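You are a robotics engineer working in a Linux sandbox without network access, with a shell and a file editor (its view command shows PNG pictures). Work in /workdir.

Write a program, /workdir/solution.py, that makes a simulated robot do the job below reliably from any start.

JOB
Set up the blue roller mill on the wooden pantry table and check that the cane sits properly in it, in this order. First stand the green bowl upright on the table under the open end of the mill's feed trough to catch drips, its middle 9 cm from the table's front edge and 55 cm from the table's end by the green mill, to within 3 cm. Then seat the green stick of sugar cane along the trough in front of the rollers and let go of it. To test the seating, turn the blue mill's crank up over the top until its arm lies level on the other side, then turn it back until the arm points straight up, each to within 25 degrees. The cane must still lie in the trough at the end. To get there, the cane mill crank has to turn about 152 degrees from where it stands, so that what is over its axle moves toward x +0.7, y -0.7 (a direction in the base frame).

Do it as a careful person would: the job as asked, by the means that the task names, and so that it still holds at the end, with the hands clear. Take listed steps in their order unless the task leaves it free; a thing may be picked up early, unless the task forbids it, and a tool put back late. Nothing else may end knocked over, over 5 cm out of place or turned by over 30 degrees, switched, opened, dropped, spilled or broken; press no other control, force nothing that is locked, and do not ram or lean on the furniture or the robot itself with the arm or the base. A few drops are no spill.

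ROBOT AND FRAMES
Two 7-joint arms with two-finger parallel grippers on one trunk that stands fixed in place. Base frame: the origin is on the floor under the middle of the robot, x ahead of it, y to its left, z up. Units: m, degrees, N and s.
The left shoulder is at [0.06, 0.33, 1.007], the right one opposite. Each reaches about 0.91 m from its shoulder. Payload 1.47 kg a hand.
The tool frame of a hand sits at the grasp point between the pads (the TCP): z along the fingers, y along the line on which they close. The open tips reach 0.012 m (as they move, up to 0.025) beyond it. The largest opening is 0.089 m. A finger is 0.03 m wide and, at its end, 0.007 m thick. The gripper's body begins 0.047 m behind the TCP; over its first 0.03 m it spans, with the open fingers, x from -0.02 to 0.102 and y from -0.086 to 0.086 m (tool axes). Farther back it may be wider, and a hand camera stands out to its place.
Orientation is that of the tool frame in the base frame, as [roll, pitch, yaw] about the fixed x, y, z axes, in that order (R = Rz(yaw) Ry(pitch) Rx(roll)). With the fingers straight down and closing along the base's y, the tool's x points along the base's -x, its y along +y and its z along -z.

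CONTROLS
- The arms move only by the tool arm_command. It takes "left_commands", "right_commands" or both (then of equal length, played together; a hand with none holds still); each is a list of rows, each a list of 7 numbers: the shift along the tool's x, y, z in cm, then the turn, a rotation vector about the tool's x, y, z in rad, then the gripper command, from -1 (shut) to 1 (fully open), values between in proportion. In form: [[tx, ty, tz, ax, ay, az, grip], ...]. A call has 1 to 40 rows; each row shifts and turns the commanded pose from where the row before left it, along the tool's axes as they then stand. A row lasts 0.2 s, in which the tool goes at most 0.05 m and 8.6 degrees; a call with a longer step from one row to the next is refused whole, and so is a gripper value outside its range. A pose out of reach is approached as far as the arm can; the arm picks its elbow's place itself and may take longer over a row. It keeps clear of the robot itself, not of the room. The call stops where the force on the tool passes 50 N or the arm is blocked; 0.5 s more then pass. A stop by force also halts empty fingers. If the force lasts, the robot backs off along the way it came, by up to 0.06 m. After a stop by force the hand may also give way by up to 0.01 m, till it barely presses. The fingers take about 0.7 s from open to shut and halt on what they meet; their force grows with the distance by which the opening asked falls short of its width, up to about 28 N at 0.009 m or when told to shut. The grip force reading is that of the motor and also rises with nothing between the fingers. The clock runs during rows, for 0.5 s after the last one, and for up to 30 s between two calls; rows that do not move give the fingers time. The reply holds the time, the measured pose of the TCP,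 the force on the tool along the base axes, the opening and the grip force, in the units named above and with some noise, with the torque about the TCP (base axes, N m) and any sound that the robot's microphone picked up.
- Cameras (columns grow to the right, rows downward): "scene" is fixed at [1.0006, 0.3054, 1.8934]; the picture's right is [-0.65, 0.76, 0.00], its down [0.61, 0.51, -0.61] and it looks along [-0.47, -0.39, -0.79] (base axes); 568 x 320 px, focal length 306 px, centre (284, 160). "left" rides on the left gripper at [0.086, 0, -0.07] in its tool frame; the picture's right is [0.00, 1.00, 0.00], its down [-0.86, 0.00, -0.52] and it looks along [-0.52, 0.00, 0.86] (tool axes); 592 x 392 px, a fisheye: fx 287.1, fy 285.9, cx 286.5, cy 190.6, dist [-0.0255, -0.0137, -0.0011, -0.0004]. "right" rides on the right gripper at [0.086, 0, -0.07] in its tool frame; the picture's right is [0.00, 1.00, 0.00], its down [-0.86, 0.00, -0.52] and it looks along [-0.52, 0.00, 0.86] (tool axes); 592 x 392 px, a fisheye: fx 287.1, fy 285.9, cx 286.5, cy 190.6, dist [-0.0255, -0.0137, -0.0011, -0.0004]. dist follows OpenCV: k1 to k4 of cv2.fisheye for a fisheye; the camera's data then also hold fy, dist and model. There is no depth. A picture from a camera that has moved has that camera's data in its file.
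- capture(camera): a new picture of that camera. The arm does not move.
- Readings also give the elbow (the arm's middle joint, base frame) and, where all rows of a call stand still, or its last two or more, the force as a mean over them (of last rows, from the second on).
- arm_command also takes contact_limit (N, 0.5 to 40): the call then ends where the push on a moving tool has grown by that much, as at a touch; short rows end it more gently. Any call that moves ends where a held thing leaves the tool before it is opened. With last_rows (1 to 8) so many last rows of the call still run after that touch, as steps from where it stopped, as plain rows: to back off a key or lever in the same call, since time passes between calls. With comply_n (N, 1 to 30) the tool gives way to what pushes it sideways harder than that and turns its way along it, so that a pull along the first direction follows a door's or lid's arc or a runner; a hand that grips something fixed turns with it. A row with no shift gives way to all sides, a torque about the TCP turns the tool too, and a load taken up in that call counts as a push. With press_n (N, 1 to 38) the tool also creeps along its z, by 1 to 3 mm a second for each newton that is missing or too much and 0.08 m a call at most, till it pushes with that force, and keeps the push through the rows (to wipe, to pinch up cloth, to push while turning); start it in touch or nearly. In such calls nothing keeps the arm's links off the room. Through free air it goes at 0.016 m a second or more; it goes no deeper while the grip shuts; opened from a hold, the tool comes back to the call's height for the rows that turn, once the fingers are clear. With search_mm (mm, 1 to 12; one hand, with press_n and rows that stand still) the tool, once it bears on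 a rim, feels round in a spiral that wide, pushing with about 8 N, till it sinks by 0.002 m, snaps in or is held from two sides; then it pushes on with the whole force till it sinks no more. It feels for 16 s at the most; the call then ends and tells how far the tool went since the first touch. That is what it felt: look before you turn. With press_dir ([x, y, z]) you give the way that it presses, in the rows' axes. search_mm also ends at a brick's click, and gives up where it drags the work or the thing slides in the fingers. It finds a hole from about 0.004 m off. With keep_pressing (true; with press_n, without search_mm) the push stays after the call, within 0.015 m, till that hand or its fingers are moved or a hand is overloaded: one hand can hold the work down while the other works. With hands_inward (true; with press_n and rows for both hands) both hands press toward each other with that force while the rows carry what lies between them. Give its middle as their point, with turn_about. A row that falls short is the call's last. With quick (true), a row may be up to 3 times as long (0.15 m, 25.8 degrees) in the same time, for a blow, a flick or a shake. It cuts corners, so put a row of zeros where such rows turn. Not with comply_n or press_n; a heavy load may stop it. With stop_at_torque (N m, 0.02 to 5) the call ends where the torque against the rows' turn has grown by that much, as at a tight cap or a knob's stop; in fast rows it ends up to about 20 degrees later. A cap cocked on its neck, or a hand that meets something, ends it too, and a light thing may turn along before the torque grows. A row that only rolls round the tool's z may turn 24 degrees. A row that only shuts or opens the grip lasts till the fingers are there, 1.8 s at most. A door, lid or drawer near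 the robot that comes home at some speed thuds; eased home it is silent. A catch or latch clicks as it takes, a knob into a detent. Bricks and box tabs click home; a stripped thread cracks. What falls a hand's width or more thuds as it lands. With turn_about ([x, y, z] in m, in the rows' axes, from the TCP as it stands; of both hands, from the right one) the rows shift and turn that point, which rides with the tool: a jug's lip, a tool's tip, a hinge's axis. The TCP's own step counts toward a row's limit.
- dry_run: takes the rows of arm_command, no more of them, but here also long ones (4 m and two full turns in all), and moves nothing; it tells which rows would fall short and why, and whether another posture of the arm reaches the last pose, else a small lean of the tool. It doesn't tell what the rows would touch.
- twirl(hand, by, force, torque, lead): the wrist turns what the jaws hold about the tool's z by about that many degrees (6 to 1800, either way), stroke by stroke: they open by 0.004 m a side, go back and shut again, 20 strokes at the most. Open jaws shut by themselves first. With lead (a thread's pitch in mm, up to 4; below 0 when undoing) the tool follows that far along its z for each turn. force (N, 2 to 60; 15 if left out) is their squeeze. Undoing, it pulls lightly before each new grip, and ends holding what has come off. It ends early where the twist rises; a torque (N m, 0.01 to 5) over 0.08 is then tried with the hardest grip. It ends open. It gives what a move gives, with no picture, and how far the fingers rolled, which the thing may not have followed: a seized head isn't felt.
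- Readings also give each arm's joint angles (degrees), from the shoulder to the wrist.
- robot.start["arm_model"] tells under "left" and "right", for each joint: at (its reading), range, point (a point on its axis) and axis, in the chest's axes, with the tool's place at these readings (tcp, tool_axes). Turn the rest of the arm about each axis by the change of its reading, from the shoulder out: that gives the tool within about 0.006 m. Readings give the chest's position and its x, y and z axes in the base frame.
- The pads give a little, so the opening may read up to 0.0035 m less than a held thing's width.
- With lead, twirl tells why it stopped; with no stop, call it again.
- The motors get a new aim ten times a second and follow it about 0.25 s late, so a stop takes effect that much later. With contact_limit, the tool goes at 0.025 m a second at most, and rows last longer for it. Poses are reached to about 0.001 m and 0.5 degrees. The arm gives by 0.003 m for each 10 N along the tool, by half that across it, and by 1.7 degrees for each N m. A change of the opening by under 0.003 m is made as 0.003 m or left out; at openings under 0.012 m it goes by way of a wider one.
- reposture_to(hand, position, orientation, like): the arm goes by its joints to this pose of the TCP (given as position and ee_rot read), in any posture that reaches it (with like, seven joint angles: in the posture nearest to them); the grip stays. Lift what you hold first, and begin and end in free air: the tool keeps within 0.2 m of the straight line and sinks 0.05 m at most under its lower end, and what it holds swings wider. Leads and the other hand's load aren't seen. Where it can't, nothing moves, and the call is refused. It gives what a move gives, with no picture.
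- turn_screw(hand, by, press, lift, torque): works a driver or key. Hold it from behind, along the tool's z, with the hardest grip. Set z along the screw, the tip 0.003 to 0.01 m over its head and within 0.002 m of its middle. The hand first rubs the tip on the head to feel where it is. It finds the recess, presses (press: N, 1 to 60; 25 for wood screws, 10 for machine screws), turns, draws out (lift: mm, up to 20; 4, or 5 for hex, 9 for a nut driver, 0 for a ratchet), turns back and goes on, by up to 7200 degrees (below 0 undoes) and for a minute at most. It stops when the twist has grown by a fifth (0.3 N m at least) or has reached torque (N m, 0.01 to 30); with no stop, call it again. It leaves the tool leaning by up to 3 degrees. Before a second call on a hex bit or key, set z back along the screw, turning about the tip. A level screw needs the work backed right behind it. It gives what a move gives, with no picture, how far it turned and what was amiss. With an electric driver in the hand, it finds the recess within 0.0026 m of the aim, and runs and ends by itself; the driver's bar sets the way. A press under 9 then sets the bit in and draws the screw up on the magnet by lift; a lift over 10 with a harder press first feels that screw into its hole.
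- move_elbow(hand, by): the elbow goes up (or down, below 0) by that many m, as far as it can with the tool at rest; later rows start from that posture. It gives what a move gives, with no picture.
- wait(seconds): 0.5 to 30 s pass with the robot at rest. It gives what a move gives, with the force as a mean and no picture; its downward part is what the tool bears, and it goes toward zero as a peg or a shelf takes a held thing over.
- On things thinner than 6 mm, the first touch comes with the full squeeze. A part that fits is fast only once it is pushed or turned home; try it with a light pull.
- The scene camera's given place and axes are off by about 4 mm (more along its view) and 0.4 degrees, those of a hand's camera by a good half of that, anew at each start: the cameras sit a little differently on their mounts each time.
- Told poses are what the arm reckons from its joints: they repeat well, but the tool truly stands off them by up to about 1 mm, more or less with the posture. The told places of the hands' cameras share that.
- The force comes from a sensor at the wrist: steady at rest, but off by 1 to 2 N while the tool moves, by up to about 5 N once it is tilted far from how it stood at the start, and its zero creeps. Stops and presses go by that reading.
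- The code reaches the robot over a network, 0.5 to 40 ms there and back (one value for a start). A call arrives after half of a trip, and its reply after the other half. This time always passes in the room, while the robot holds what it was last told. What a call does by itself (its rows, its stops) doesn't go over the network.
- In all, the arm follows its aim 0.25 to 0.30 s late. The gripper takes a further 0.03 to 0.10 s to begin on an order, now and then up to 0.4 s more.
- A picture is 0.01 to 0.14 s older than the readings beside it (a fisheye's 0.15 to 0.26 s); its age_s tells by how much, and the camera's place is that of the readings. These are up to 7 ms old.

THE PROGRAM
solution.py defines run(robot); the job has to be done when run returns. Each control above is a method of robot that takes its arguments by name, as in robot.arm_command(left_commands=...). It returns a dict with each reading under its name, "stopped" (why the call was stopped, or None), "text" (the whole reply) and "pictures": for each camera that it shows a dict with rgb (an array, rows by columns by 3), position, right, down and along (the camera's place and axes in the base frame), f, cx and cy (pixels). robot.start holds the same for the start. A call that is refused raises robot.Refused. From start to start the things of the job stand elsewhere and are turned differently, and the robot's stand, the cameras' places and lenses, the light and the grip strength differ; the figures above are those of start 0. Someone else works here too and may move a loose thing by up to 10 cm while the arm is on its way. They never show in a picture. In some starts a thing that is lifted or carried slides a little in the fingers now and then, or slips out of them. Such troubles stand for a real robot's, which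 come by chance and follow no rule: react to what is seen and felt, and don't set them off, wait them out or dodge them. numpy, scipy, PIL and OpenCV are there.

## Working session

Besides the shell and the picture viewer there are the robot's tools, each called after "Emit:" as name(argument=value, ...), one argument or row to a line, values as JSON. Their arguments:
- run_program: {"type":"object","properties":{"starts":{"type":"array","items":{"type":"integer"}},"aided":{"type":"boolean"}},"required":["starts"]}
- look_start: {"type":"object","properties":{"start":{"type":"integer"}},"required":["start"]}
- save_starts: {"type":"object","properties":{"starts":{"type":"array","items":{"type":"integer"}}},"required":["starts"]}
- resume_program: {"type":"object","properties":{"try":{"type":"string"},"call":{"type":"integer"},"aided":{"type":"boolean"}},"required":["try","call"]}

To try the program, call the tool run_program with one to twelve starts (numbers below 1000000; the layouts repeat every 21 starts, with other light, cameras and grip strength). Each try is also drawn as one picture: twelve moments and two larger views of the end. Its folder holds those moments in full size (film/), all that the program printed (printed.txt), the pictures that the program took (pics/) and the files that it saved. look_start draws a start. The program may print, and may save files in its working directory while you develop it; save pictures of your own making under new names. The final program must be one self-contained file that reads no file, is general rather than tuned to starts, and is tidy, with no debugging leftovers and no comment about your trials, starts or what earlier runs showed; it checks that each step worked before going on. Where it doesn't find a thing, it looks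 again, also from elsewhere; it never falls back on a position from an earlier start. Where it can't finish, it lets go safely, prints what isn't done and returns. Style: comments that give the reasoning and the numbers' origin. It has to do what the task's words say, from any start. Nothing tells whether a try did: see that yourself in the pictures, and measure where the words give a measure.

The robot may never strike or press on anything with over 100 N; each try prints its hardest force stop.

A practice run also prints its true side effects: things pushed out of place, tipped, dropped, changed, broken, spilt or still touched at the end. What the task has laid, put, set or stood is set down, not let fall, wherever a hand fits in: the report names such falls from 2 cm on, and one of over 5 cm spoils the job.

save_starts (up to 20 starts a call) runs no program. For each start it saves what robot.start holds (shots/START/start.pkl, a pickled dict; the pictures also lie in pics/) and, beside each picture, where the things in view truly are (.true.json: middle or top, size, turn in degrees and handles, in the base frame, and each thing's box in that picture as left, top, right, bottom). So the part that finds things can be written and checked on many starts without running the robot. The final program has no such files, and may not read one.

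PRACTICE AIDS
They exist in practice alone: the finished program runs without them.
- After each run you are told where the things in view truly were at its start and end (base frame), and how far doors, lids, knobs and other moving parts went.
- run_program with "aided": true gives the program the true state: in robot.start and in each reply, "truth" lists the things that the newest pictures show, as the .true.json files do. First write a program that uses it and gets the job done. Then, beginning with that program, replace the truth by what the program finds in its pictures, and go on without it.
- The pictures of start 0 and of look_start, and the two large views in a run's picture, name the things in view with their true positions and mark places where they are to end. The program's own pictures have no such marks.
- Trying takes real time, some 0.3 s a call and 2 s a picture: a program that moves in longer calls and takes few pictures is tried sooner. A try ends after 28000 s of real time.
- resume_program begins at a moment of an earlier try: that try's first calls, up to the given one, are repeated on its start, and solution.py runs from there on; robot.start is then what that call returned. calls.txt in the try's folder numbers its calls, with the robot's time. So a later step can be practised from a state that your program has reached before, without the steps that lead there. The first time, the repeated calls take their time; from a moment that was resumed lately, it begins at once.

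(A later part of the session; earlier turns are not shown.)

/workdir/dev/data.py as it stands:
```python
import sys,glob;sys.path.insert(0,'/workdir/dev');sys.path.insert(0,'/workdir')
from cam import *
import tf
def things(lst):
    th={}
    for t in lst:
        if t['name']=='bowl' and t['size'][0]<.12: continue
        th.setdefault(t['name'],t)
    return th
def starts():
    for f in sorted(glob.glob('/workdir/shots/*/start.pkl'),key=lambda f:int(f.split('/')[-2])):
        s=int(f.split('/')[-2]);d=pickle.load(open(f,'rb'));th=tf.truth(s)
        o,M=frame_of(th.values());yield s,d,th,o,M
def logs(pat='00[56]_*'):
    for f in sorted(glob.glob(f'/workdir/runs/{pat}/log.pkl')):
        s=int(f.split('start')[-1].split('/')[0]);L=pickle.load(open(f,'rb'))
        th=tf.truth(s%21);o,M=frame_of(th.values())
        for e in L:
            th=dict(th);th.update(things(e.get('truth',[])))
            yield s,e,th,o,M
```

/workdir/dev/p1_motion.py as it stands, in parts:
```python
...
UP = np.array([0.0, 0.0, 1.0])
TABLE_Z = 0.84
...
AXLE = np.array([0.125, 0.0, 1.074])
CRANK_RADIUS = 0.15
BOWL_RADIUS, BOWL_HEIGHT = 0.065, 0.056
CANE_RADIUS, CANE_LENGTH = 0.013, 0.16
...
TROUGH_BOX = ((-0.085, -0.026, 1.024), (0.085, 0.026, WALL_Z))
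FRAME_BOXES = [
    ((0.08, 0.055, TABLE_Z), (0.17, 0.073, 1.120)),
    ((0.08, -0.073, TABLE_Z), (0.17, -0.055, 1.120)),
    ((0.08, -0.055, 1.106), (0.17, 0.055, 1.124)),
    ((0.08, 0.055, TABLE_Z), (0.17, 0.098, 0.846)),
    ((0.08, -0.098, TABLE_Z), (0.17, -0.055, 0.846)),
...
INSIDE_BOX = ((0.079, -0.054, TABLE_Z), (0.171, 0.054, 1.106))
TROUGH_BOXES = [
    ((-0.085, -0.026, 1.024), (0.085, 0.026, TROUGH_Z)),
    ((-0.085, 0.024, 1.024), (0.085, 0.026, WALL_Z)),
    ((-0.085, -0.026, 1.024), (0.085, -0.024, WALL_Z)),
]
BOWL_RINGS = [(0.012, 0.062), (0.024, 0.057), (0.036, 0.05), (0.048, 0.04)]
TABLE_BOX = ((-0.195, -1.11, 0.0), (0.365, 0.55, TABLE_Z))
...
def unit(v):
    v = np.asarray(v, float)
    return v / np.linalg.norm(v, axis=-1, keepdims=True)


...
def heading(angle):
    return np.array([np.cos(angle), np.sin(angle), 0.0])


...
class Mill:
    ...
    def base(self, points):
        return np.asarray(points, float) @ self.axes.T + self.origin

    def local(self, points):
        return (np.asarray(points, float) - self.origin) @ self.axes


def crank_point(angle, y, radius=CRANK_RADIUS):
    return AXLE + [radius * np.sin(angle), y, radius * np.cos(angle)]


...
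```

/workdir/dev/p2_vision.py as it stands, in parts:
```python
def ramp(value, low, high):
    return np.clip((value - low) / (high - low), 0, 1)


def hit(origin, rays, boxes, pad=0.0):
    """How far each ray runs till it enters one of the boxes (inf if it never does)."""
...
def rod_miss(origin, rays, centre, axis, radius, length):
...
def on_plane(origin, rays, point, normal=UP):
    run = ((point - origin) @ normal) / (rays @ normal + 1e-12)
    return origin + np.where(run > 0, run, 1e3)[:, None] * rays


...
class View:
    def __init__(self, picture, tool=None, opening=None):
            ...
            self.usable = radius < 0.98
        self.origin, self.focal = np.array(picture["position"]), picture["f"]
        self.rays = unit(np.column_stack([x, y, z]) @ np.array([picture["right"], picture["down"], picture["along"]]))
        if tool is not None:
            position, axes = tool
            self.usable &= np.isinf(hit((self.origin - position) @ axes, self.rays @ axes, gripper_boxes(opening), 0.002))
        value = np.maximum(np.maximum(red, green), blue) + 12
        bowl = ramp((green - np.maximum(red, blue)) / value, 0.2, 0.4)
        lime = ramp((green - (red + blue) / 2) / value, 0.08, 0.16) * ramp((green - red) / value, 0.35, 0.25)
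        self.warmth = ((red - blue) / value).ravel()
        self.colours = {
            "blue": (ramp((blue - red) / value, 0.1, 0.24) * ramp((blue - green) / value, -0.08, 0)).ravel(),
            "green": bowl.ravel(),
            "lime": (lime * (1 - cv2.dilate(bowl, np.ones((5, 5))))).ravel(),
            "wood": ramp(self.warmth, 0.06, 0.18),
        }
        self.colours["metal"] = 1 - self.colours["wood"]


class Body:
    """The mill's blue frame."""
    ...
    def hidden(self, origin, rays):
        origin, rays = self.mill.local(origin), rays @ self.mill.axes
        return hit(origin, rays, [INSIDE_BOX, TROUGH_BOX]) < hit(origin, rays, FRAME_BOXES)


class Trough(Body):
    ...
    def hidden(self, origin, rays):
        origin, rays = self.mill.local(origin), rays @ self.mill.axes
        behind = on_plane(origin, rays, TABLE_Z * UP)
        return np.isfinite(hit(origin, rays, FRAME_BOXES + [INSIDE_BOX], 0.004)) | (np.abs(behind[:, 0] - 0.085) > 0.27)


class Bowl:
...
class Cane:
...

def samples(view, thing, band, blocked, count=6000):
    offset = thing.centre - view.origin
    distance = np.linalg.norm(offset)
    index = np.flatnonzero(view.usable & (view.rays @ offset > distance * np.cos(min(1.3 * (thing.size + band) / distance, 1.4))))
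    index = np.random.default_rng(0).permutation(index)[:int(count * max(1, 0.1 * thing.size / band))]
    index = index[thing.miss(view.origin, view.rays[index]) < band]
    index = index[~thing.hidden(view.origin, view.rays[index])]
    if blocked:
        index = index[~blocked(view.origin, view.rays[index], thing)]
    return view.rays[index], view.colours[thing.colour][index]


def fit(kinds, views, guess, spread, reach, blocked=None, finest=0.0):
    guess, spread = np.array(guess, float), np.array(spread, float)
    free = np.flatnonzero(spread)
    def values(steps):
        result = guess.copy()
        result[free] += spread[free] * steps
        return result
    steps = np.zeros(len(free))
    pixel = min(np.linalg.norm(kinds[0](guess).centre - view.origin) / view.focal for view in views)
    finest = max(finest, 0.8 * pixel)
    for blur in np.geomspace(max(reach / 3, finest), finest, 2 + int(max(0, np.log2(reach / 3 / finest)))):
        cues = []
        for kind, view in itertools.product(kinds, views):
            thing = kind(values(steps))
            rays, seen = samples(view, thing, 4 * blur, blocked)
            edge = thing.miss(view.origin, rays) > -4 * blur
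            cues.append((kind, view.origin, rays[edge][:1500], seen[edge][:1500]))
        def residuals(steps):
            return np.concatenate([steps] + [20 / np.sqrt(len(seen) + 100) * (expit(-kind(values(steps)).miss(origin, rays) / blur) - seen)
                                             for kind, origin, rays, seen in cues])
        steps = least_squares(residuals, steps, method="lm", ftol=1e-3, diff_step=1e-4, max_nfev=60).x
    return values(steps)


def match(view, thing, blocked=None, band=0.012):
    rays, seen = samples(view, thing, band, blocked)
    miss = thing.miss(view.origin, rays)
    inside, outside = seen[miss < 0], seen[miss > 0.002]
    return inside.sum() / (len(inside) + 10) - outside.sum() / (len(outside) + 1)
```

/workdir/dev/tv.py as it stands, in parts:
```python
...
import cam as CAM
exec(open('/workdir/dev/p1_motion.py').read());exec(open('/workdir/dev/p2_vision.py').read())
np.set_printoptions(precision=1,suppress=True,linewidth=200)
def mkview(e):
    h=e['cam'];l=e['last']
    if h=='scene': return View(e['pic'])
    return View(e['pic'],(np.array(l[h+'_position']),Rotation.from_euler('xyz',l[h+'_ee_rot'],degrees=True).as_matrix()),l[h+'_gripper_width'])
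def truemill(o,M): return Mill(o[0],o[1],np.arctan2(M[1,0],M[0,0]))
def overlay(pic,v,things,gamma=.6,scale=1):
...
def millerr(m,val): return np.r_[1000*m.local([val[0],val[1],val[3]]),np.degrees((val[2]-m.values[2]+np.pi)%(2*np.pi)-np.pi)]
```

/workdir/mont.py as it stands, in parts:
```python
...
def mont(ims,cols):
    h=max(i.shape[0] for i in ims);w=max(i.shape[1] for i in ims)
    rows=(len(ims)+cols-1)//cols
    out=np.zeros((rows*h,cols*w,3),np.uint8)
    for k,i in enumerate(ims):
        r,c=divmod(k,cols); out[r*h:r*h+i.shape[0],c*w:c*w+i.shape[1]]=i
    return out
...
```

View /tmp/z.png

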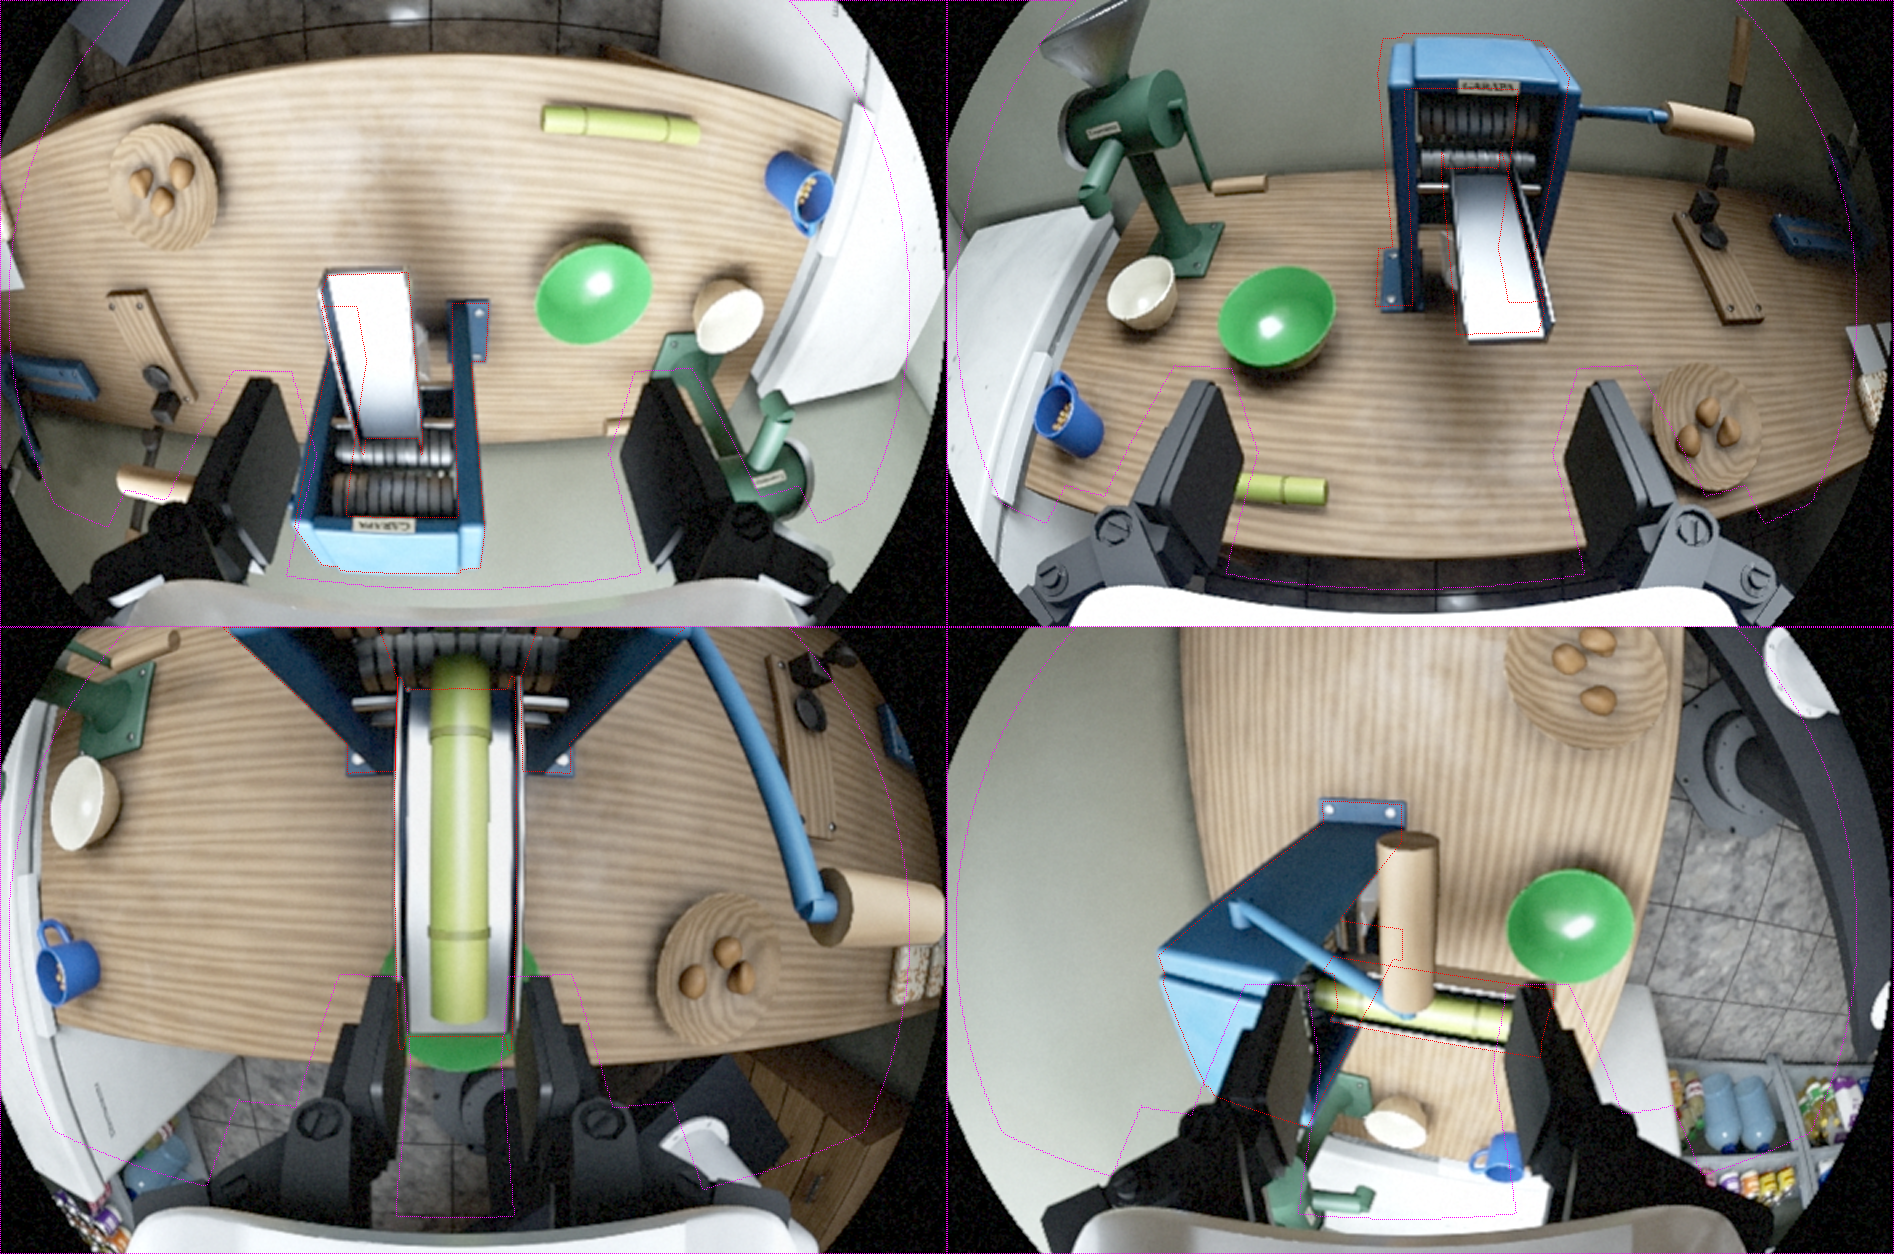

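```bash
cd /workdir && python3 - <<'E'
s=open('dev/p2_vision.py').read()
s=s.replace('''        return np.isfinite(hit(origin, rays, FRAME_BOXES + [INSIDE_BOX], 0.004)) | (np.abs(behind[:, 0] - 0.085) > 0.27)
''','''        mirror = hit(origin, rays, TROUGH_SKINS) < hit(origin, rays, TROUGH_BOXES) + 0.001
        return mirror | np.isfinite(hit(origin, rays, FRAME_BOXES + [INSIDE_BOX], 0.004)) | (np.abs(behind[:, 0] - 0.085) > 0.27)
''')
s+='''

def blobs(view, colour, height, least_area):
    """Patches of a colour, as points on the level plane at that height, largest first."""
    mask = ((view.colours[colour] > 0.5) & view.usable).reshape(view.size).astype(np.uint8)
    count, labels, stats, _ = cv2.connectedComponentsWithStats(cv2.morphologyEx(mask, cv2.MORPH_OPEN, np.ones((2, 2))))
    for label in 1 + np.argsort(-stats[1:, cv2.CC_STAT_AREA])[:25]:
        points = on_plane(view.origin, view.rays[labels.ravel() == label], height * UP)
        distance = np.linalg.norm(np.median(points, 0) - view.origin)
        if distance < 2.5 and len(points) * (distance / view.focal) ** 2 > least_area:
            yield points


def find_mill(view):
    found = []
    for points in blobs(view, "blue", 1.0, 0.004):
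        middle = np.median(points, 0)
        if not 0.35 < np.linalg.norm(middle[:2]) < 1.3:
            continue
        facing = np.arctan2(middle[1], middle[0])
        for yaw in facing + np.radians([-60, -30, 0, 30, 60]):
            guess = [*(middle - 0.125 * heading(yaw))[:2], yaw, 0]
            values = fit([Body], [view], guess, [0.05, 0.05, 0.2, 0], 0.05, finest=0.006)
            found.append((match(view, Body(values)), values))
    return found
'''
open('dev/p2_vision.py','w').write(s)
s=open('dev/p1_motion.py').read()
s=s.replace("BOWL_RINGS =","TROUGH_SKINS = [((-0.085, 0.026, 1.024), (0.085, 0.0262, 1.043)), ((-0.085, -0.0262, 1.024), (0.085, -0.026, 1.043))]\nBOWL_RINGS =",1)
open('dev/p1_motion.py','w').write(s)
E
cat > /tmp/c.py <<'E'
exec(open('/workdir/dev/tv.py').read())
for s,d,th,o,M in starts():
    if s>23: break
    v=View(d['pictures']['scene']);m=truemill(o,M);t=time.time()
    f=sorted(find_mill(v),key=lambda a:-a[0])
    print(s,len(f),round(time.time()-t,1),' | '.join('%.2f %s'%(q,millerr(m,val).round()[[0,1,3]]) for q,val in f[:6]))
E
python3 /tmp/c.py
```

```text
0 15 1.8 0.92 [-3. -2. -2.] | 0.92 [ -2. -11.   2.] | 0.91 [ -1. -15.   4.] | 0.83 [  4. -23.   8.] | 0.77 [ 18. -42.  19.] | 0.41 [ -910. -1343.   -20.]
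1 15 2.1 0.89 [ 5. -2.  1.] | 0.86 [  8. -11.   6.] | 0.84 [ 10. -16.   8.] | 0.50 [ 86. -76.  57.] | 0.45 [ 27.  73. -35.] | 0.32 [   7. -424.  -60.]
2 15 3.4 0.95 [11. -4.  0.] | 0.94 [12.  1. -2.] | 0.89 [ 10. -13.   5.] | 0.63 [ 38.  40. -24.] | 0.47 [  97. -118.   77.] | 0.34 [-434. -161.  123.]
3 20 4.3 0.90 [11. -5.  1.] | 0.85 [ 13. -12.   5.] | 0.84 [ 12.  22. -11.] | 0.77 [ 60. -62.  33.] | 0.73 [ 72. -70.  40.] | 0.24 [ -551. -1090.   176.]
4 15 3.3 0.91 [ 12. -23.   2.] | 0.88 [ 14. -28.   4.] | 0.87 [12. -9. -4.] | 0.73 [ 52. -71.  32.] | 0.70 [ 62. -75.  37.] | 0.28 [  39. -400.  -61.]
5 10 1.3 0.94 [10. -4.  1.] | 0.92 [ 9.  3. -3.] | 0.92 [12. -9.  3.] | 0.88 [ 14. -16.   6.] | 0.61 [ 38. -45.  24.] | 0.33 [  89. -641.   14.]
6 15 2.6 0.84 [  3. -26.   7.] | 0.84 [-5. -3. -5.] | 0.83 [  2. -27.   7.] | 0.82 [-6. -3. -4.] | 0.47 [  90. -151.   85.] | 0.18 [  47. -365.   10.]
7 10 1.4 0.91 [9. 7. 2.] | 0.89 [ 5. 17. -2.] | 0.75 [ 16. -16.  11.] | 0.75 [ 16. -12.  11.] | 0.40 [ 124. -123.   93.] | 0.20 [  58. -307.    8.]
8 10 1.4 0.92 [ 3. -6. -0.] | 0.91 [  4. -15.   2.] | 0.88 [-0.  4. -5.] | 0.62 [ 19. -45.  17.] | 0.59 [ 17. -48.  17.] | 0.26 [  39. -300.    8.]
9 10 1.5 0.95 [1. 5. 0.] | 0.91 [1. 2. 2.] | 0.88 [-1. 12. -3.] | 0.86 [ 2. -1.  3.] | 0.46 [ 115. -126.   92.] | 0.41 [  69. -547.    7.]
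10 10 1.6 0.91 [-9. -8.  2.] | 0.90 [-9. -4.  0.] | 0.89 [-10.  -5.   1.] | 0.87 [-8.  1. -1.] | 0.44 [  92. -700.    3.] | 0.42 [  58. -132.   73.]
11 10 2.7 0.91 [ 3. -3.  0.] | 0.87 [ 4. -9.  3.] | 0.87 [ 1.  7. -4.] | 0.77 [ 33. -48.  23.] | 0.61 [ 47. -63.  33.] | 0.20 [ -565. -1149.   170.]
12 15 5.6 0.92 [-1.  2.  1.] | 0.86 [ 1. 11. -3.] | 0.82 [ 5. 16. -6.] | 0.49 [  55. -101.   58.] | 0.49 [-746.  156.   75.] | 0.48 [  52. -100.   57.]
13 50 15.2 0.93 [4. 2. 0.] | 0.90 [ 5. -5.  3.] | 0.82 [ 1. 12. -5.] | 0.67 [ 19. -38.  18.] | 0.58 [ 18. -32.  16.] | 0.56 [287. 212. 113.]
14 10 1.7 0.88 [6. 7. 1.] | 0.82 [8. 2. 3.] | 0.80 [  5.  29. -10.] | 0.76 [ 44. -47.  26.] | 0.72 [ 52. -52.  30.] | 0.24 [  70. -336.  -65.]
15 15 3.3 0.93 [ -1. -14.   0.] | 0.88 [-3. -5. -3.] | 0.72 [ 16. -54.  18.] | 0.65 [ 13. -47.  16.] | 0.64 [ 14. -45.  16.] | 0.34 [  27. -198.   -8.]
16 10 1.8 0.93 [4. 1. 1.] | 0.91 [ 3. 11. -3.] | 0.90 [ 6. -2.  3.] | 0.78 [ 16. -21.  13.] | 0.74 [ 27. -33.  20.] | 0.36 [  31. -551.    1.]
17 10 1.9 0.90 [10. -4.  2.] | 0.87 [ 13. -10.   5.] | 0.63 [ 69. -67.  44.] | 0.60 [ 80. -71.  48.] | 0.49 [ 46.  89. -45.] | 0.16 [  12. -361.  -63.]
18 10 3.8 0.92 [ -1. -25.   3.] | 0.92 [ -1. -21.   0.] | 0.91 [ -4. -12.  -4.] | 0.87 [  2. -32.   6.] | 0.48 [ 132. -150.  100.] | 0.20 [  14. -356.  -11.]
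19 10 1.8 0.87 [-6.  1. -2.] | 0.85 [-6.  0. -1.] | 0.83 [ -5. -17.   5.] | 0.81 [ -4. -16.   4.] | 0.48 [  82. -598.    2.] | 0.48 [  71. -139.   78.]
20 30 8.4 0.87 [  6. -12.   1.] | 0.87 [ 7. -1. -4.] | 0.85 [  9. -18.   4.] | 0.72 [ 32. -51.  22.] | 0.68 [ 50. -64.  32.] | 0.28 [215. 381. -25.]
21 20 6.0 0.79 [-3.  0.  2.] | 0.78 [-5.  8. -2.] | 0.75 [-2. -2.  3.] | 0.63 [  3. -14.   8.] | 0.42 [  68. -577.    7.] | 0.42 [  75. -616.    7.]
22 15 3.7 0.91 [  5. -12.   1.] | 0.86 [  9. -23.   6.] | 0.85 [ 4.  3. -6.] | 0.64 [ 31. -58.  26.] | 0.57 [ 51. -70.  37.] | 0.35 [  -7. -548.   -4.]
23 35 6.9 0.90 [ 5. -6.  3.] | 0.81 [ 1. 17. -6.] | 0.77 [  9. -17.   8.] | 0.75 [ 13. -22.  10.] | 0.62 [ 46. -59.  35.] | 0.52 [ -671. -1016.  -176.]
```

```bash
cd /workdir && python3 - <<'E'
s=open('dev/p2_vision.py').read()
a=s.index('def find_mill')
s=s[:a]+'''def find_mill(view):
    found = []
    for points in blobs(view, "blue", 1.0, 0.004):
        middle = np.median(points, 0)
        if not 0.35 < np.linalg.norm(middle[:2]) < 1.3:
            continue
        for yaw in np.arctan2(middle[1], middle[0]) + np.radians([-60, -30, 0, 30, 60]):
            values = [*(middle - 0.125 * heading(yaw))[:2], yaw, 0]
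            found.append(fit([Body], [view], values, [0.05, 0.05, 0.3, 0], 0.05, finest=0.006))
    if not found:
        return None
    values = max(found, key=lambda values: match(view, Body(values)))
    for _ in range(2):
        values = fit([Body, Trough], [view], values, [0.03, 0.03, 0.15, 0], 0.015)
    return Mill(*values) if match(view, Body(values)) > 0.68 else None


def behind_mill(mill):
    def blocked(origin, rays, thing):
        boxes = FRAME_BOXES + TROUGH_BOXES + [ROLLER_BOX]
        return hit(mill.local(origin), rays @ mill.axes, boxes, 0.002) < np.linalg.norm(thing.centre - origin) - 0.01
    return blocked


def on_table(mill, point):
    low, high = np.array(TABLE_BOX)[:, :2]
    return np.all((low < mill.local(point)[:2]) & (mill.local(point)[:2] < high))


def find_bowl(view, mill):
    found, blocked = [], behind_mill(mill)
    for points in blobs(view, "green", TABLE_Z + BOWL_HEIGHT, 0.001):
        middle = np.median(points, 0)
        if on_table(mill, middle):
            values = fit([Bowl], [view], [*middle, 0, 0], [0.05, 0.05, 0, 0, 0], 0.04, blocked)
            found.append((match(view, Bowl(values), blocked), Bowl(values)))
    return sorted(found, key=lambda pair: -pair[0])


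def find_cane(view, mill, height=TABLE_Z):
    found, blocked = [], behind_mill(mill)
    for points in blobs(view, "lime", height + CANE_RADIUS, 0.0005):
        middle = np.median(points, 0)
        if on_table(mill, middle):
            axis = np.linalg.svd((points - middle)[:, :2], full_matrices=False)[2][0]
            values = fit([Cane], [view], [*middle, np.arctan2(axis[1], axis[0]), 0], [0.05, 0.05, 0, 0.3, 0], 0.04, blocked)
            found.append((match(view, Cane(values), blocked), Cane(values)))
    return sorted(found, key=lambda pair: -pair[0])
'''
open('dev/p2_vision.py','w').write(s)
s=open('dev/p1_motion.py').read()
s=s.replace("BOWL_RINGS =","ROLLER_BOX = ((0.093, -0.055, 0.96), (0.17, 0.055, 1.106))\nBOWL_RINGS =",1)
open('dev/p1_motion.py','w').write(s)
E
cat >> dev/tv.py <<'E'
def bowlerr(m,th,b): return 1000*(m.local(b.centre)-m.local(np.array(th['bowl']['centre'])+[0,0,.028]))
def caneerr(m,th,c):
    t=th['piece of sugar cane'];a=heading(np.radians(t['yaw']));d=c.centre-np.array(t['centre'])
    return np.r_[1000*d@a,1000*d@np.cross(UP,a),1000*d[2],(np.degrees(c.values[3])-t['yaw']+90)%180-90]
E
cat > /tmp/c.py <<'E'
exec(open('/workdir/dev/tv.py').read())
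for s,d,th,o,M in starts():
    if s%2!=int(sys.argv[1]): continue
    v=View(d['pictures']['scene']);m=truemill(o,M);t=time.time()
    f=find_mill(v)
    b=find_bowl(v,f);c=find_cane(v,f)
    print(s,round(time.time()-t),'mill %.2f'%match(v,Body(f.values)),millerr(m,f.values).round()[[0,1,3]],'bowl',bowlerr(m,th,b[0][1]).round()[:2],' '.join('%.2f'%q for q,_ in b[:2]),'cane',caneerr(m,th,c[0][1]).round()[[0,1,3]],' '.join('%.2f'%q for q,_ in c[:2]))
E
export OMP_NUM_THREADS=1 OPENBLAS_NUM_THREADS=1; python3 /tmp/c.py 0 > /tmp/o0 2>&1 & python3 /tmp/c.py 1 > /tmp/o1 2>&1; wait; cat /tmp/o0 /tmp/o1
```

```text
0 5 mill 0.95 [-2. -7.  0.] bowl [-4. -2.] 0.81 cane [ 5. -5. -1.] 0.69 0.69
2 6 mill 0.84 [17. 11. -5.] bowl [ 13. -12.] 0.89 cane [ 4. 13. -0.] 0.95
4 5 mill 0.91 [ 10. -17.   0.] bowl [ 3. -9.] 0.82 0.16 cane [12.  1.  0.] 0.62 0.36
6 5 mill 0.85 [ -0. -16.   2.] bowl [-4. -5.] 0.81 cane [-72. 291.  84.] 0.76 0.59
8 2 mill 0.92 [ 3. -6.  1.] bowl [ 0. -1.] 0.84 cane [10.  1. -0.] 0.75 0.47
10 2 mill 0.90 [-8. -5.  1.] bowl [-8. -0.] 0.87 cane [ 3. -9. -0.] 0.87
12 6 mill 0.92 [-1.  6. -1.] bowl [-5. -0.] 0.92 0.21 cane [-5. -4. -0.] 0.94 0.24
14 3 mill 0.89 [ 3. 17. -2.] bowl [-4. 20.] 0.79 0.13 cane [-14.  -3.   0.] 0.76 0.39
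16 3 mill 0.92 [4. 3. 1.] bowl [4. 9.] 0.81 cane [-5.  5. -1.] 0.66 0.47
18 3 mill 0.93 [ -3. -17.   0.] bowl [ -6. -10.] 0.82 cane [394. 144.  90.] 0.81 0.79
20 9 mill 0.90 [  7. -12.   1.] bowl [-0. -2.] 0.78 cane [ 7. -3. -0.] 0.50 0.37
22 2 mill 0.88 [ 3. -8.  0.] bowl [-3. -0.] 0.81 cane [ 3. -2. -1.] 0.65 0.39
24 2 mill 0.92 [ 3. -6. -1.] bowl [-3. -1.] 0.80 cane [ 6. -4.  1.] 0.62 0.38
26 3 mill 0.90 [-7. -4. -1.] bowl [-6.  0.] 0.87 cane [-0. -7. -0.] 0.76
28 2 mill 0.85 [-6. -8.  1.] bowl [-6. -3.] 0.84 cane [ 8. -6. -1.] 0.58 0.48
30 6 mill 0.95 [ 5. -9.  0.] bowl [ 3. -3.] 0.84 cane [ 7.  4. -0.] 0.82 0.67
32 3 mill 0.91 [-5. -5. -0.] bowl [-9.  1.] 0.82 0.17 cane [ 4. -7. -1.] 0.75 0.54
34 1 mill 0.92 [ 14. -15.   0.] bowl [ 7. -5.] 0.79 0.20 cane [12.  7.  0.] 0.77 0.61
36 3 mill 0.92 [ 12. -10.   0.] bowl [ 6. -3.] 0.80 -0.06 cane [402. 206. -90.] 0.66 0.64
38 3 mill 0.92 [ 2. -4.  1.] bowl [0. 4.] 0.84 cane [ 3. -1. -1.] 0.67 0.67
1 6 mill 0.90 [ 3.  2. -0.] bowl [-4.  6.] 0.84 0.13 cane [-2. -4. -0.] 0.60 0.44
3 6 mill 0.90 [7. 1. 0.] bowl [1. 7.] 0.76 0.09 cane [418. 272.  87.] 0.66 0.63
5 3 mill 0.95 [10. -3.  1.] bowl [7. 2.] 0.85 cane [ 3.  9. -0.] 0.72 0.72
7 4 mill 0.92 [ 8. 11.  1.] bowl [ 7. 17.] 0.85 cane [-7.  7.  0.] 0.70 0.21
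9 3 mill 0.93 [2. 3. 1.] bowl [-0. 11.] 0.83 cane [-7. -1. -0.] 0.77 0.75
11 3 mill 0.92 [ 3. -3.  0.] bowl [-4.  6.] 0.77 cane [ 1. -5. -0.] 0.62 0.44
13 14 mill 0.93 [4. 2. 1.] bowl [1. 7.] 0.84 cane [-1.  1.  0.] 0.80 0.50
15 4 mill 0.94 [ -0. -13.   1.] bowl [-5. -2.] 0.84 cane [ 8. -5. -0.] 0.84 0.55
17 3 mill 0.91 [ 8.  3. -1.] bowl [2. 7.] 0.84 0.19 cane [-2.  3. -0.] 0.57 0.51
19 2 mill 0.90 [-5. -5.  0.] bowl [-5. -1.] 0.87 cane [ 3. -7. -0.] 0.74
21 5 mill 0.79 [-3.  1.  1.] bowl [-4.  6.] 0.83 cane [-3. -7.  0.] 0.56 0.35
23 11 mill 0.86 [ 1. -1.  1.] bowl [-4.  4.] 0.79 cane [-0. -2. -0.] 0.76 0.11
25 2 mill 0.95 [ 5. -7.  1.] bowl [ 1. -1.] 0.82 cane [377. 147.  89.] 0.75 0.73
27 2 mill 0.92 [ 0. -4.  1.] bowl [1. 3.] 0.83 cane [ 1.  0. -0.] 0.64 0.63
29 3 mill 0.94 [ 8. -4.  0.] bowl [3. 4.] 0.83 cane [2. 3. 0.] 0.83 0.50
31 3 mill 0.92 [11. 11.  2.] bowl [ 7. 18.] 0.85 cane [347. 218. -88.] 0.68 0.64
33 5 mill 0.80 [-7.  5.  1.] bowl [-9.  9.] 0.71 cane [379. 173.  83.] 0.64 0.41
35 3 mill 0.88 [  7. -13.   1.] bowl [ 3. -3.] 0.77 cane [431. 201. -90.] 0.73 0.67
37 8 mill 0.94 [ 5. -4.  1.] bowl [0. 2.] 0.81 0.08 cane [4. 1. 0.] 0.72 0.48
39 5 mill 0.89 [ 5. 13.  0.] bowl [1. 6.] 0.77 cane [-17.   1.  -0.] 0.95 0.44
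```

```bash
cd /workdir && python3 - <<'E'
s=open('dev/p2_vision.py').read()
s=s.replace('''        lime = ramp((green - (red + blue) / 2) / value, 0.08, 0.16) * ramp((green - red) / value, 0.35, 0.25)
        self.warmth = ((red - blue) / value).ravel()
''','''        warmth = (red - blue) / value
        lime = ramp((green - (red + blue) / 2) / value, 0.07, 0.15) * ramp(warmth, 0.02, 0.12) * ramp((green - red) / value, 0.35, 0.25)
        lime = cv2.morphologyEx(lime, cv2.MORPH_CLOSE, np.ones((5, 5)))
''').replace('''"wood": ramp(self.warmth, 0.06, 0.18),''','''"wood": ramp(warmth, 0.06, 0.18).ravel(),''')
open('dev/p2_vision.py','w').write(s)
E
cat > /tmp/c.py <<'E'
exec(open('/workdir/dev/tv.py').read())
for s,d,th,o,M in starts():
    if s%2!=int(sys.argv[1]): continue
    v=View(d['pictures']['scene']);m=truemill(o,M);t=time.time()
    f=Mill(*fit([Body,Trough],[v],m.values,[.03,.03,.1,0],.015))
    c=find_cane(v,f)
    print(s,'cane',' | '.join('%.2f %s'%(q,caneerr(m,th,k).round()[[0,1,3]]) for q,k in c[:3]))
E
export OMP_NUM_THREADS=1 OPENBLAS_NUM_THREADS=1; python3 /tmp/c.py 0 > /tmp/o0 2>&1 & python3 /tmp/c.py 1 > /tmp/o1 2>&1; wait; cat /tmp/o0 /tmp/o1
```

```text
0 cane 0.87 [ 4. -4. -1.]
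2 cane 0.95 [ 4. 13. -0.]
4 cane 0.72 [13.  2.  0.] | 0.37 [394. 259.  88.]
6 cane 0.91 [10. -8. -0.] | 0.41 [398. 113.  89.]
8 cane 0.90 [8. 1. 0.] | 0.47 [400. 174.  85.] | 0.09 [138. 344. -37.]
10 cane 0.94 [ 3. -9. -0.]
12 cane 0.93 [-5. -4. -0.] | 0.24 [-213.  397.  -32.]
14 cane 0.84 [-14.  -2.   0.] | 0.26 [358. 217.  88.]
16 cane 0.79 [-5.  6. -1.] | 0.50 [314. 171.  85.]
18 cane 0.92 [13. -7. -0.] | 0.81 [394. 143.  90.]
20 cane 0.61 [ 7. -2. -0.] | 0.18 [379. 222.  89.]
22 cane 0.74 [ 4. -2. -0.]
24 cane 0.71 [ 6. -3.  0.] | 0.38 [386. 257. -90.] | 0.14 [-118.  431.  -82.]
26 cane 0.92 [ 0. -7. -0.]
28 cane 0.81 [ 7. -6. -1.]
30 cane 0.93 [ 7.  4. -0.] | 0.70 [343. 131.  87.] | 0.18 [-116.  356.   -3.]
32 cane 0.86 [ 4. -7. -1.] | 0.52 [413. 205.  82.] | 0.17 [-89. 427.  44.]
34 cane 0.84 [12.  7.  0.] | 0.59 [424. 211. -87.] | 0.24 [-47. 455.  25.]
36 cane 0.77 [9. 7. 0.] | 0.65 [401. 208. -90.] | 0.23 [-54. 419.  19.]
38 cane 0.90 [ 2. -1. -0.] | -0.07 [330. 173. -86.]
1 cane 0.70 [-2. -3. -0.] | 0.22 [-73. 508.  79.]
3 cane 0.72 [-3.  1.  0.] | 0.68 [416. 272.  88.]
5 cane 0.92 [ 2.  9. -0.] | 0.49 [327. 148.  89.] | 0.48 [327. 149.  89.]
7 cane 0.87 [-7.  7.  1.] | 0.30 [384. 147.  88.] | 0.06 [1384.  179.    3.]
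9 cane 0.93 [-7. -0. -0.] | 0.59 [325. 139.  86.]
11 cane 0.70 [ 1. -4. -0.] | 0.50 [442. 200.  83.]
13 cane 0.92 [-1.  1.  0.] | 0.38 [372. 172.  84.] | 0.19 [1192.  531.   11.]
15 cane 0.93 [ 8. -5. -0.] | 0.56 [438. 138.  87.] | 0.19 [186. 398.   1.]
17 cane 0.68 [-2.  4. -0.]
19 cane 0.93 [ 3. -7. -0.]
21 cane 0.76 [-4. -6.  0.]
23 cane 0.79 [-0. -2. -1.]
25 cane 0.89 [ 8.  2. -0.] | 0.72 [376. 148.  89.] | 0.03 [-56. 417.   3.]
27 cane 0.90 [ 1.  1. -0.] | 0.43 [339. 139.  89.] | 0.42 [339. 137.  89.]
29 cane 0.94 [2. 3. 0.] | 0.37 [358. 194.  82.]
31 cane 0.86 [-11.   6.   0.] | 0.72 [347. 208. -87.] | 0.15 [ 44. 424.   5.]
33 cane 0.66 [378. 172.  83.] | 0.50 [ -4. -12.  -1.] | 0.09 [ 23. 415.  17.]
35 cane 0.82 [ 6.  1. -0.] | 0.65 [430. 204. -90.] | 0.23 [ 44. 399.   9.]
37 cane 0.81 [4. 2. 0.] | 0.49 [340. 231.  83.]
39 cane 0.95 [-17.   1.  -0.] | 0.55 [-241.  389.  -22.] | 0.00 [ 75. 281. -25.]
```

```bash
cd /workdir && python3 - <<'E'
s=open('dev/p2_vision.py').read()
a=s.index('def samples');b=s.index('def fit')
s=s[:a]+'''def samples(view, thing, band, blocked):
    offset = thing.centre - view.origin
    distance = np.linalg.norm(offset)
    index = np.flatnonzero(view.rays @ offset > distance * np.cos(min(1.3 * (thing.size + band) / distance, 1.4)))
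    index = np.random.default_rng(0).permutation(index)[:int(6000 * max(1, 0.1 * thing.size / band))]
    index = index[thing.miss(view.origin, view.rays[index]) < band]
    rays = view.rays[index]
    shown = view.usable[index] & ~thing.hidden(view.origin, rays)
    if blocked:
        shown &= ~blocked(view.origin, rays, thing)
    return rays, view.colours[thing.colour][index], shown


'''+s[b:]
s=s.replace('''            rays, seen = samples(view, thing, 4 * blur, blocked)
            edge = thing.miss(view.origin, rays) > -4 * blur
''','''            rays, seen, shown = samples(view, thing, 4 * blur, blocked)
            edge = shown & (thing.miss(view.origin, rays) > -4 * blur)
''')
a=s.index('def match');b=s.index('def blobs')
s=s[:a]+'''def match(view, thing, blocked=None):
    rays, seen, shown = samples(view, thing, 0.012, blocked)
    miss = thing.miss(view.origin, rays)
    inside, outside = seen[shown & (miss < 0)], seen[shown & (miss > 0.002)]
    return inside.sum() / max(len(inside), 0.3 * np.sum(miss < 0), 30) - outside.sum() / max(len(outside), 1)


'''+s[b:]
s=s.replace('''        return hit(mill.local(origin), rays @ mill.axes, boxes, 0.002) < np.linalg.norm(thing.centre - origin) - 0.01
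''','''        distance = np.linalg.norm(thing.centre - origin)
        return hit(mill.local(origin), rays @ mill.axes, boxes, 0.008 * distance) < distance - 0.02
''')
open('dev/p2_vision.py','w').write(s)
E
cat > /tmp/d.py <<'E'
exec(open('/workdir/dev/tv.py').read())
R={}
for s,e,th,o,M in logs():
    tag=e['tag']
    if e['cam']=='scene' or not tag in('survey','bowl_pre','bowl_near','bowl_left','cane_pre','cane_near'): continue
    v=mkview(e);m=truemill(o,M)
    if tag.startswith(('survey','bowl')):
        b=find_bowl(v,m);R.setdefault('bowl '+tag,[]).append(np.r_[s,bowlerr(m,th,b[0][1])[:2],100*b[0][0],100*b[1][0] if len(b)>1 else 0])
    if tag.startswith(('survey','cane')):
        b=find_cane(v,m);R.setdefault('cane '+tag,[]).append(np.r_[s,caneerr(m,th,b[0][1])[[0,1,3]],100*b[0][0],100*b[1][0] if len(b)>1 else 0])
np.set_printoptions(precision=0,linewidth=250)
for k,r in R.items(): print(k);print(np.array(r).T.round().astype(int))
E
export OMP_NUM_THREADS=1 OPENBLAS_NUM_THREADS=1; (python3 /tmp/c.py 0;python3 /tmp/c.py 1) > /tmp/o0 2>&1 & python3 /tmp/d.py > /tmp/o1 2>&1; wait; awk '{print $1,$3,"|",$0}' /tmp/o0 | sed -E 's/^([0-9]+ [-.0-9]+) \|[^|]*(\| *([-.0-9]+))?.*/\1 \3/' | tr '\n' ';'; echo; cat /tmp/o1
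```

```text
0 0.90 ;2 0.98 ;4 0.73 0.00;6 0.93 0.00;8 0.92 0.19;10 0.96 ;12 0.95 0.27;14 0.86 0.00;16 0.81 0.00;18 0.94 0.00;20 0.63 0.00;22 0.76 ;24 0.72 0.15;26 0.94 ;28 0.83 ;30 0.95 0.19;32 0.88 0.18;34 0.87 0.25;36 0.79 0.24;38 0.92 0.00;1 0.72 0.23;3 0.74 0.00;5 0.94 0.00;7 0.90 0.10;9 0.95 0.00;11 0.72 0.00;13 0.94 0.23;15 0.96 0.20;17 0.69 ;19 0.95 ;21 0.78 ;23 0.81 ;25 0.91 0.03;27 0.92 0.37;29 0.96 0.00;31 0.89 0.15;33 0.51 0.09;35 0.84 0.24;37 0.84 0.00;39 0.98 0.72;
bowl bowl_pre
[[ 0  1 10 10 10 12 13 14 19  2  2 20  7  8]
 [-2 -2 -2  0 -3 -5  0 -2  0  1 -1 -3 -3 -2]
 [ 0 -3  2  2  2  3  2  1  0 -2 -1  0  6  0]
 [86 85 89 90 93 87 88 90 91 88 88 87 89 88]
 [ 0  0  0  0  0  0  0  0  0  0  0  0  0  0]]
bowl bowl_near
[[  0   1  10  10  12  13  14  19   2   2  20   7   8]
 [ -4  -1 -45  -2  -6   1  -2   0   3   1  -1   0  -2]
 [  0  -1 -13   2   2   3   0  -1  -5  -1   1   6   0]
 [ 82  83  89  90  83  88  89  92  86  86  85  89  86]
 [  0   0   0   0   0   0   0   0   0   0   0   0   0]]
bowl bowl_left
[[ 0  1 10 12 13 14 19  2 20  7  8]
 [-5 -3 -3 -3 -3 -2  0 -2 -3  0 -4]
 [ 0 -3  1  3  1 -1 -2 -2  1  5  0]
 [90 90 92 89 92 89 91 88 90 92 90]
 [ 0  0  0  0  0  0  0  0  0  0  0]]
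cane cane_pre
[[  0   1  10  12  13  14  19   2  20   7   8]
 [  0  -1  -3  -2  -2   1   3   2  -1  -6  -2]
 [  2  -3  -3  -1   1   0   1   1  -2   0  -1]
 [  0   0   0   0   0   0   0   0   0   0   0]
 [ 85  95  95  95  96  97  88  94  92  96  91]
 [  0   0   0 -11   0   0  18   0   0   0  23]]
cane cane_near
[[ 0  1 10 12 13 14 19  2 20  7  8]
 [ 0 -1  0 -2  0  0  2  1 -1 -2  0]
 [ 2 -2 -3 -2  0  0  1  2 -3  0  0]
 [ 0  0  0  0  0  0  0  0  0  0  0]
 [90 96 92 90 96 96 92 95 93 91 90]
 [ 0  0  0  0  0  0  0  0  0  0  0]]
bowl survey
[[  1   1  10  10  12  12  13  13  14  14  19  19   2   2  20  20   7   7   8   8]
 [ -4  -9  -3  -1  -4  -2  -5  -7  -7 -12   4  -3  -1  -5  -3  -6  -8  -2   1  -8]
 [  1  -2   4  -4  -1   3  -1  -9  -3  -5  -2   0  -4  -6   4  -1   2  -3   0   2]
 [ 92  89  90  92  86  91  87  92  89  90  88  91  87  91  92  91  89  91  89  89]
 [  0   0   0   0   0   0   0   0   0   0   0   0   0   0   0   0   0   0   0   0]]
cane survey
[[  1   1  10  10  12  12  13  13  14  14  19  19   2   2  20  20   7   7   8   8]
 [ -3  -1  -6   0  -1  -4  -1   3   2   3   0  -2   2   3  -4  -1  -3   1  -3  -2]
 [ -1  -3  -4   2  -2   0  -3  -2  -1  -4   4  -1   3  -1  -2  -4  -6   1   2  -3]
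 [  0   0   0   0   0   1   0  -1   0   0   0   1   0   0   1   1   0   0   0   1]
 [100  99  99  99  97 100  99 100 100 100  98 100  98 100 100 100  99  99  99  99]
 [  0   0   0   0   0   0   0  11  23   0   0   0   0   0   0   0   0   0   0   0]]
```

```bash
cd /workdir && cat >> dev/p2_vision.py <<'E'


class Crank:
    colour, size = "blue", CRANK_RADIUS / 2 + 0.01

    def __init__(self, values):
        self.values, self.mill = values, Mill(*values[:4])
        self.centre = self.mill.base(crank_point(values[4], ARM_Y, CRANK_RADIUS / 2))
        self.axis = unit(self.centre - self.mill.base(crank_point(0, ARM_Y, 0)))

    def miss(self, origin, rays):
        return rod_miss(origin, rays, self.centre, self.axis, ARM_RADIUS, CRANK_RADIUS + 2 * ARM_RADIUS)

    def hidden(self, origin, rays):
        handle = rod_miss(origin, rays, self.mill.base(crank_point(self.values[4], HANDLE_Y)), self.mill.along, 0.012, 0.075)
        return (handle < 0) | np.isfinite(hit(self.mill.local(origin), rays @ self.mill.axes, FRAME_BOXES + [INSIDE_BOX, TROUGH_BOX], 0.003))


class Table:
    colour, size = "wood", 0.42

    def __init__(self, values):
        self.values, self.corner = values, Mill(*values, TABLE_Z)
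        self.centre = self.corner.base([0, -0.33, 0])

    def miss(self, origin, rays):
        x, y, _ = self.corner.local(on_plane(origin, rays, TABLE_Z * UP)).T
        return np.maximum(-x, y)

    def hidden(self, origin, rays):
        x, y, _ = self.corner.local(on_plane(origin, rays, TABLE_Z * UP)).T
        return (x > 0.25) | (y < -0.7)
E
sed -i 's/^CRANK_RADIUS = 0.15/CRANK_RADIUS = 0.15\nARM_Y, ARM_RADIUS, HANDLE_Y = -0.09, 0.006, -0.135/' dev/p1_motion.py
cat > /tmp/c.py <<'E'
exec(open('/workdir/dev/tv.py').read())
class C2(Crank):
    def __init__(s,v):
        s.values=v;s.mill=Mill(*v[:4]);s.y,s.r,s.l=v[5:8]
        s.centre=s.mill.base(crank_point(v[4],s.y,s.l/2));s.axis=unit(s.centre-s.mill.base(crank_point(0,s.y,0)))
    def miss(s,o,r): return rod_miss(o,r,s.centre,s.axis,s.r,s.l)
R=[];ims=[]
for s,e,th,o,M in logs():
    if e['cam']!='scene' and e['tag'] in('cane_left','crank_pre','crank_left') or e['tag']=='survey' and e['cam']=='left':
        v=mkview(e);m=truemill(o,M);a=np.radians(th['cane mill crank']['now']-180)
        val=fit([C2],[v],[*m.values,a,-.09,.006,.156],[0,0,0,0,0,.01,.003,.01],.01)
        R.append((e['tag'],np.r_[1000*val[5:],100*match(v,C2(val))]))
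        if s==14: ims.append(overlay(e['pic'],v,[Crank([*m.values,a])],scale=1.5))
for tag in('survey','cane_left','crank_pre','crank_left'):
    r=np.array([x for t,x in R if t==tag]);print(tag,r.mean(0),r.std(0))
cv2.imwrite('/tmp/z.png',mont(ims,2))
E
cat > /tmp/d.py <<'E'
exec(open('/workdir/dev/tv.py').read())
for s,e,th,o,M in logs():
    if e['tag']=='survey':
        v=mkview(e);m=truemill(o,M)
        c=m.base([-.195,.55,0]);g=[c[0]+.02,c[1]-.01,m.values[2]+.02]
        val=fit([Table],[v],g,[.05,.05,.05],.04)
        t=Table(val);print(s,e['cam'],1000*(m.local(t.corner.base([.09,-.55,0]))-[-.105,0,.84])[:2],np.degrees(val[2]-m.values[2]).round(1),'%.2f'%match(v,t))
E
export OMP_NUM_THREADS=1 OPENBLAS_NUM_THREADS=1; python3 /tmp/c.py > /tmp/o0 2>&1 & python3 /tmp/d.py > /tmp/o1 2>&1; wait; cat /tmp/o0 /tmp/o1
```

```text
survey [-90.5   5.  160.6  87.1] [10.2  0.7  9.3 13.3]
cane_left [-92.8   4.8 153.8  98.1] [2.9 0.2 2.3 1.2]
crank_pre [-90.7   6.3 155.9  -0.7] [1.9 0.8 0.3 1.4]
crank_left [-89.    4.8 151.3   0.9] [5.9 1.3 2.9 4.2]
1 right [-32.9  -7.8] -3.0 0.41
1 left [ 15.1 -21.3] 1.8 -0.03
10 right [-51.8  14. ] -6.2 0.60
10 left [-31.1  -4.1] -3.7 0.67
12 right [-44.2   3.8] -5.1 0.61
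12 left [-31.9  -4.1] -3.1 0.50
13 right [-48.7  -2.7] -5.9 0.56
13 left [-13.5 -14.5] -1.5 0.59
14 right [-33.7 -11.8] -3.7 0.73
14 left [ 18.9 -22.9] 2.1 0.02
19 right [-33.5  -5.9] -4.9 0.67
19 left [-8.9 -2.4] -0.5 0.56
2 right [-58.1  -4.2] -7.1 0.60
2 left [-38.8 -10.8] -3.8 0.61
20 right [-10.8  -2.3] -0.6 0.55
20 left [ 14.9 -14. ] 0.8 0.07
7 right [-40.5  -8.4] -4.2 0.60
7 left [ 19.6 -12.3] -0.0 -0.13
8 right [-56.3  -1. ] -7.0 0.52
8 left [-31.9  -9.9] -2.3 0.67
```

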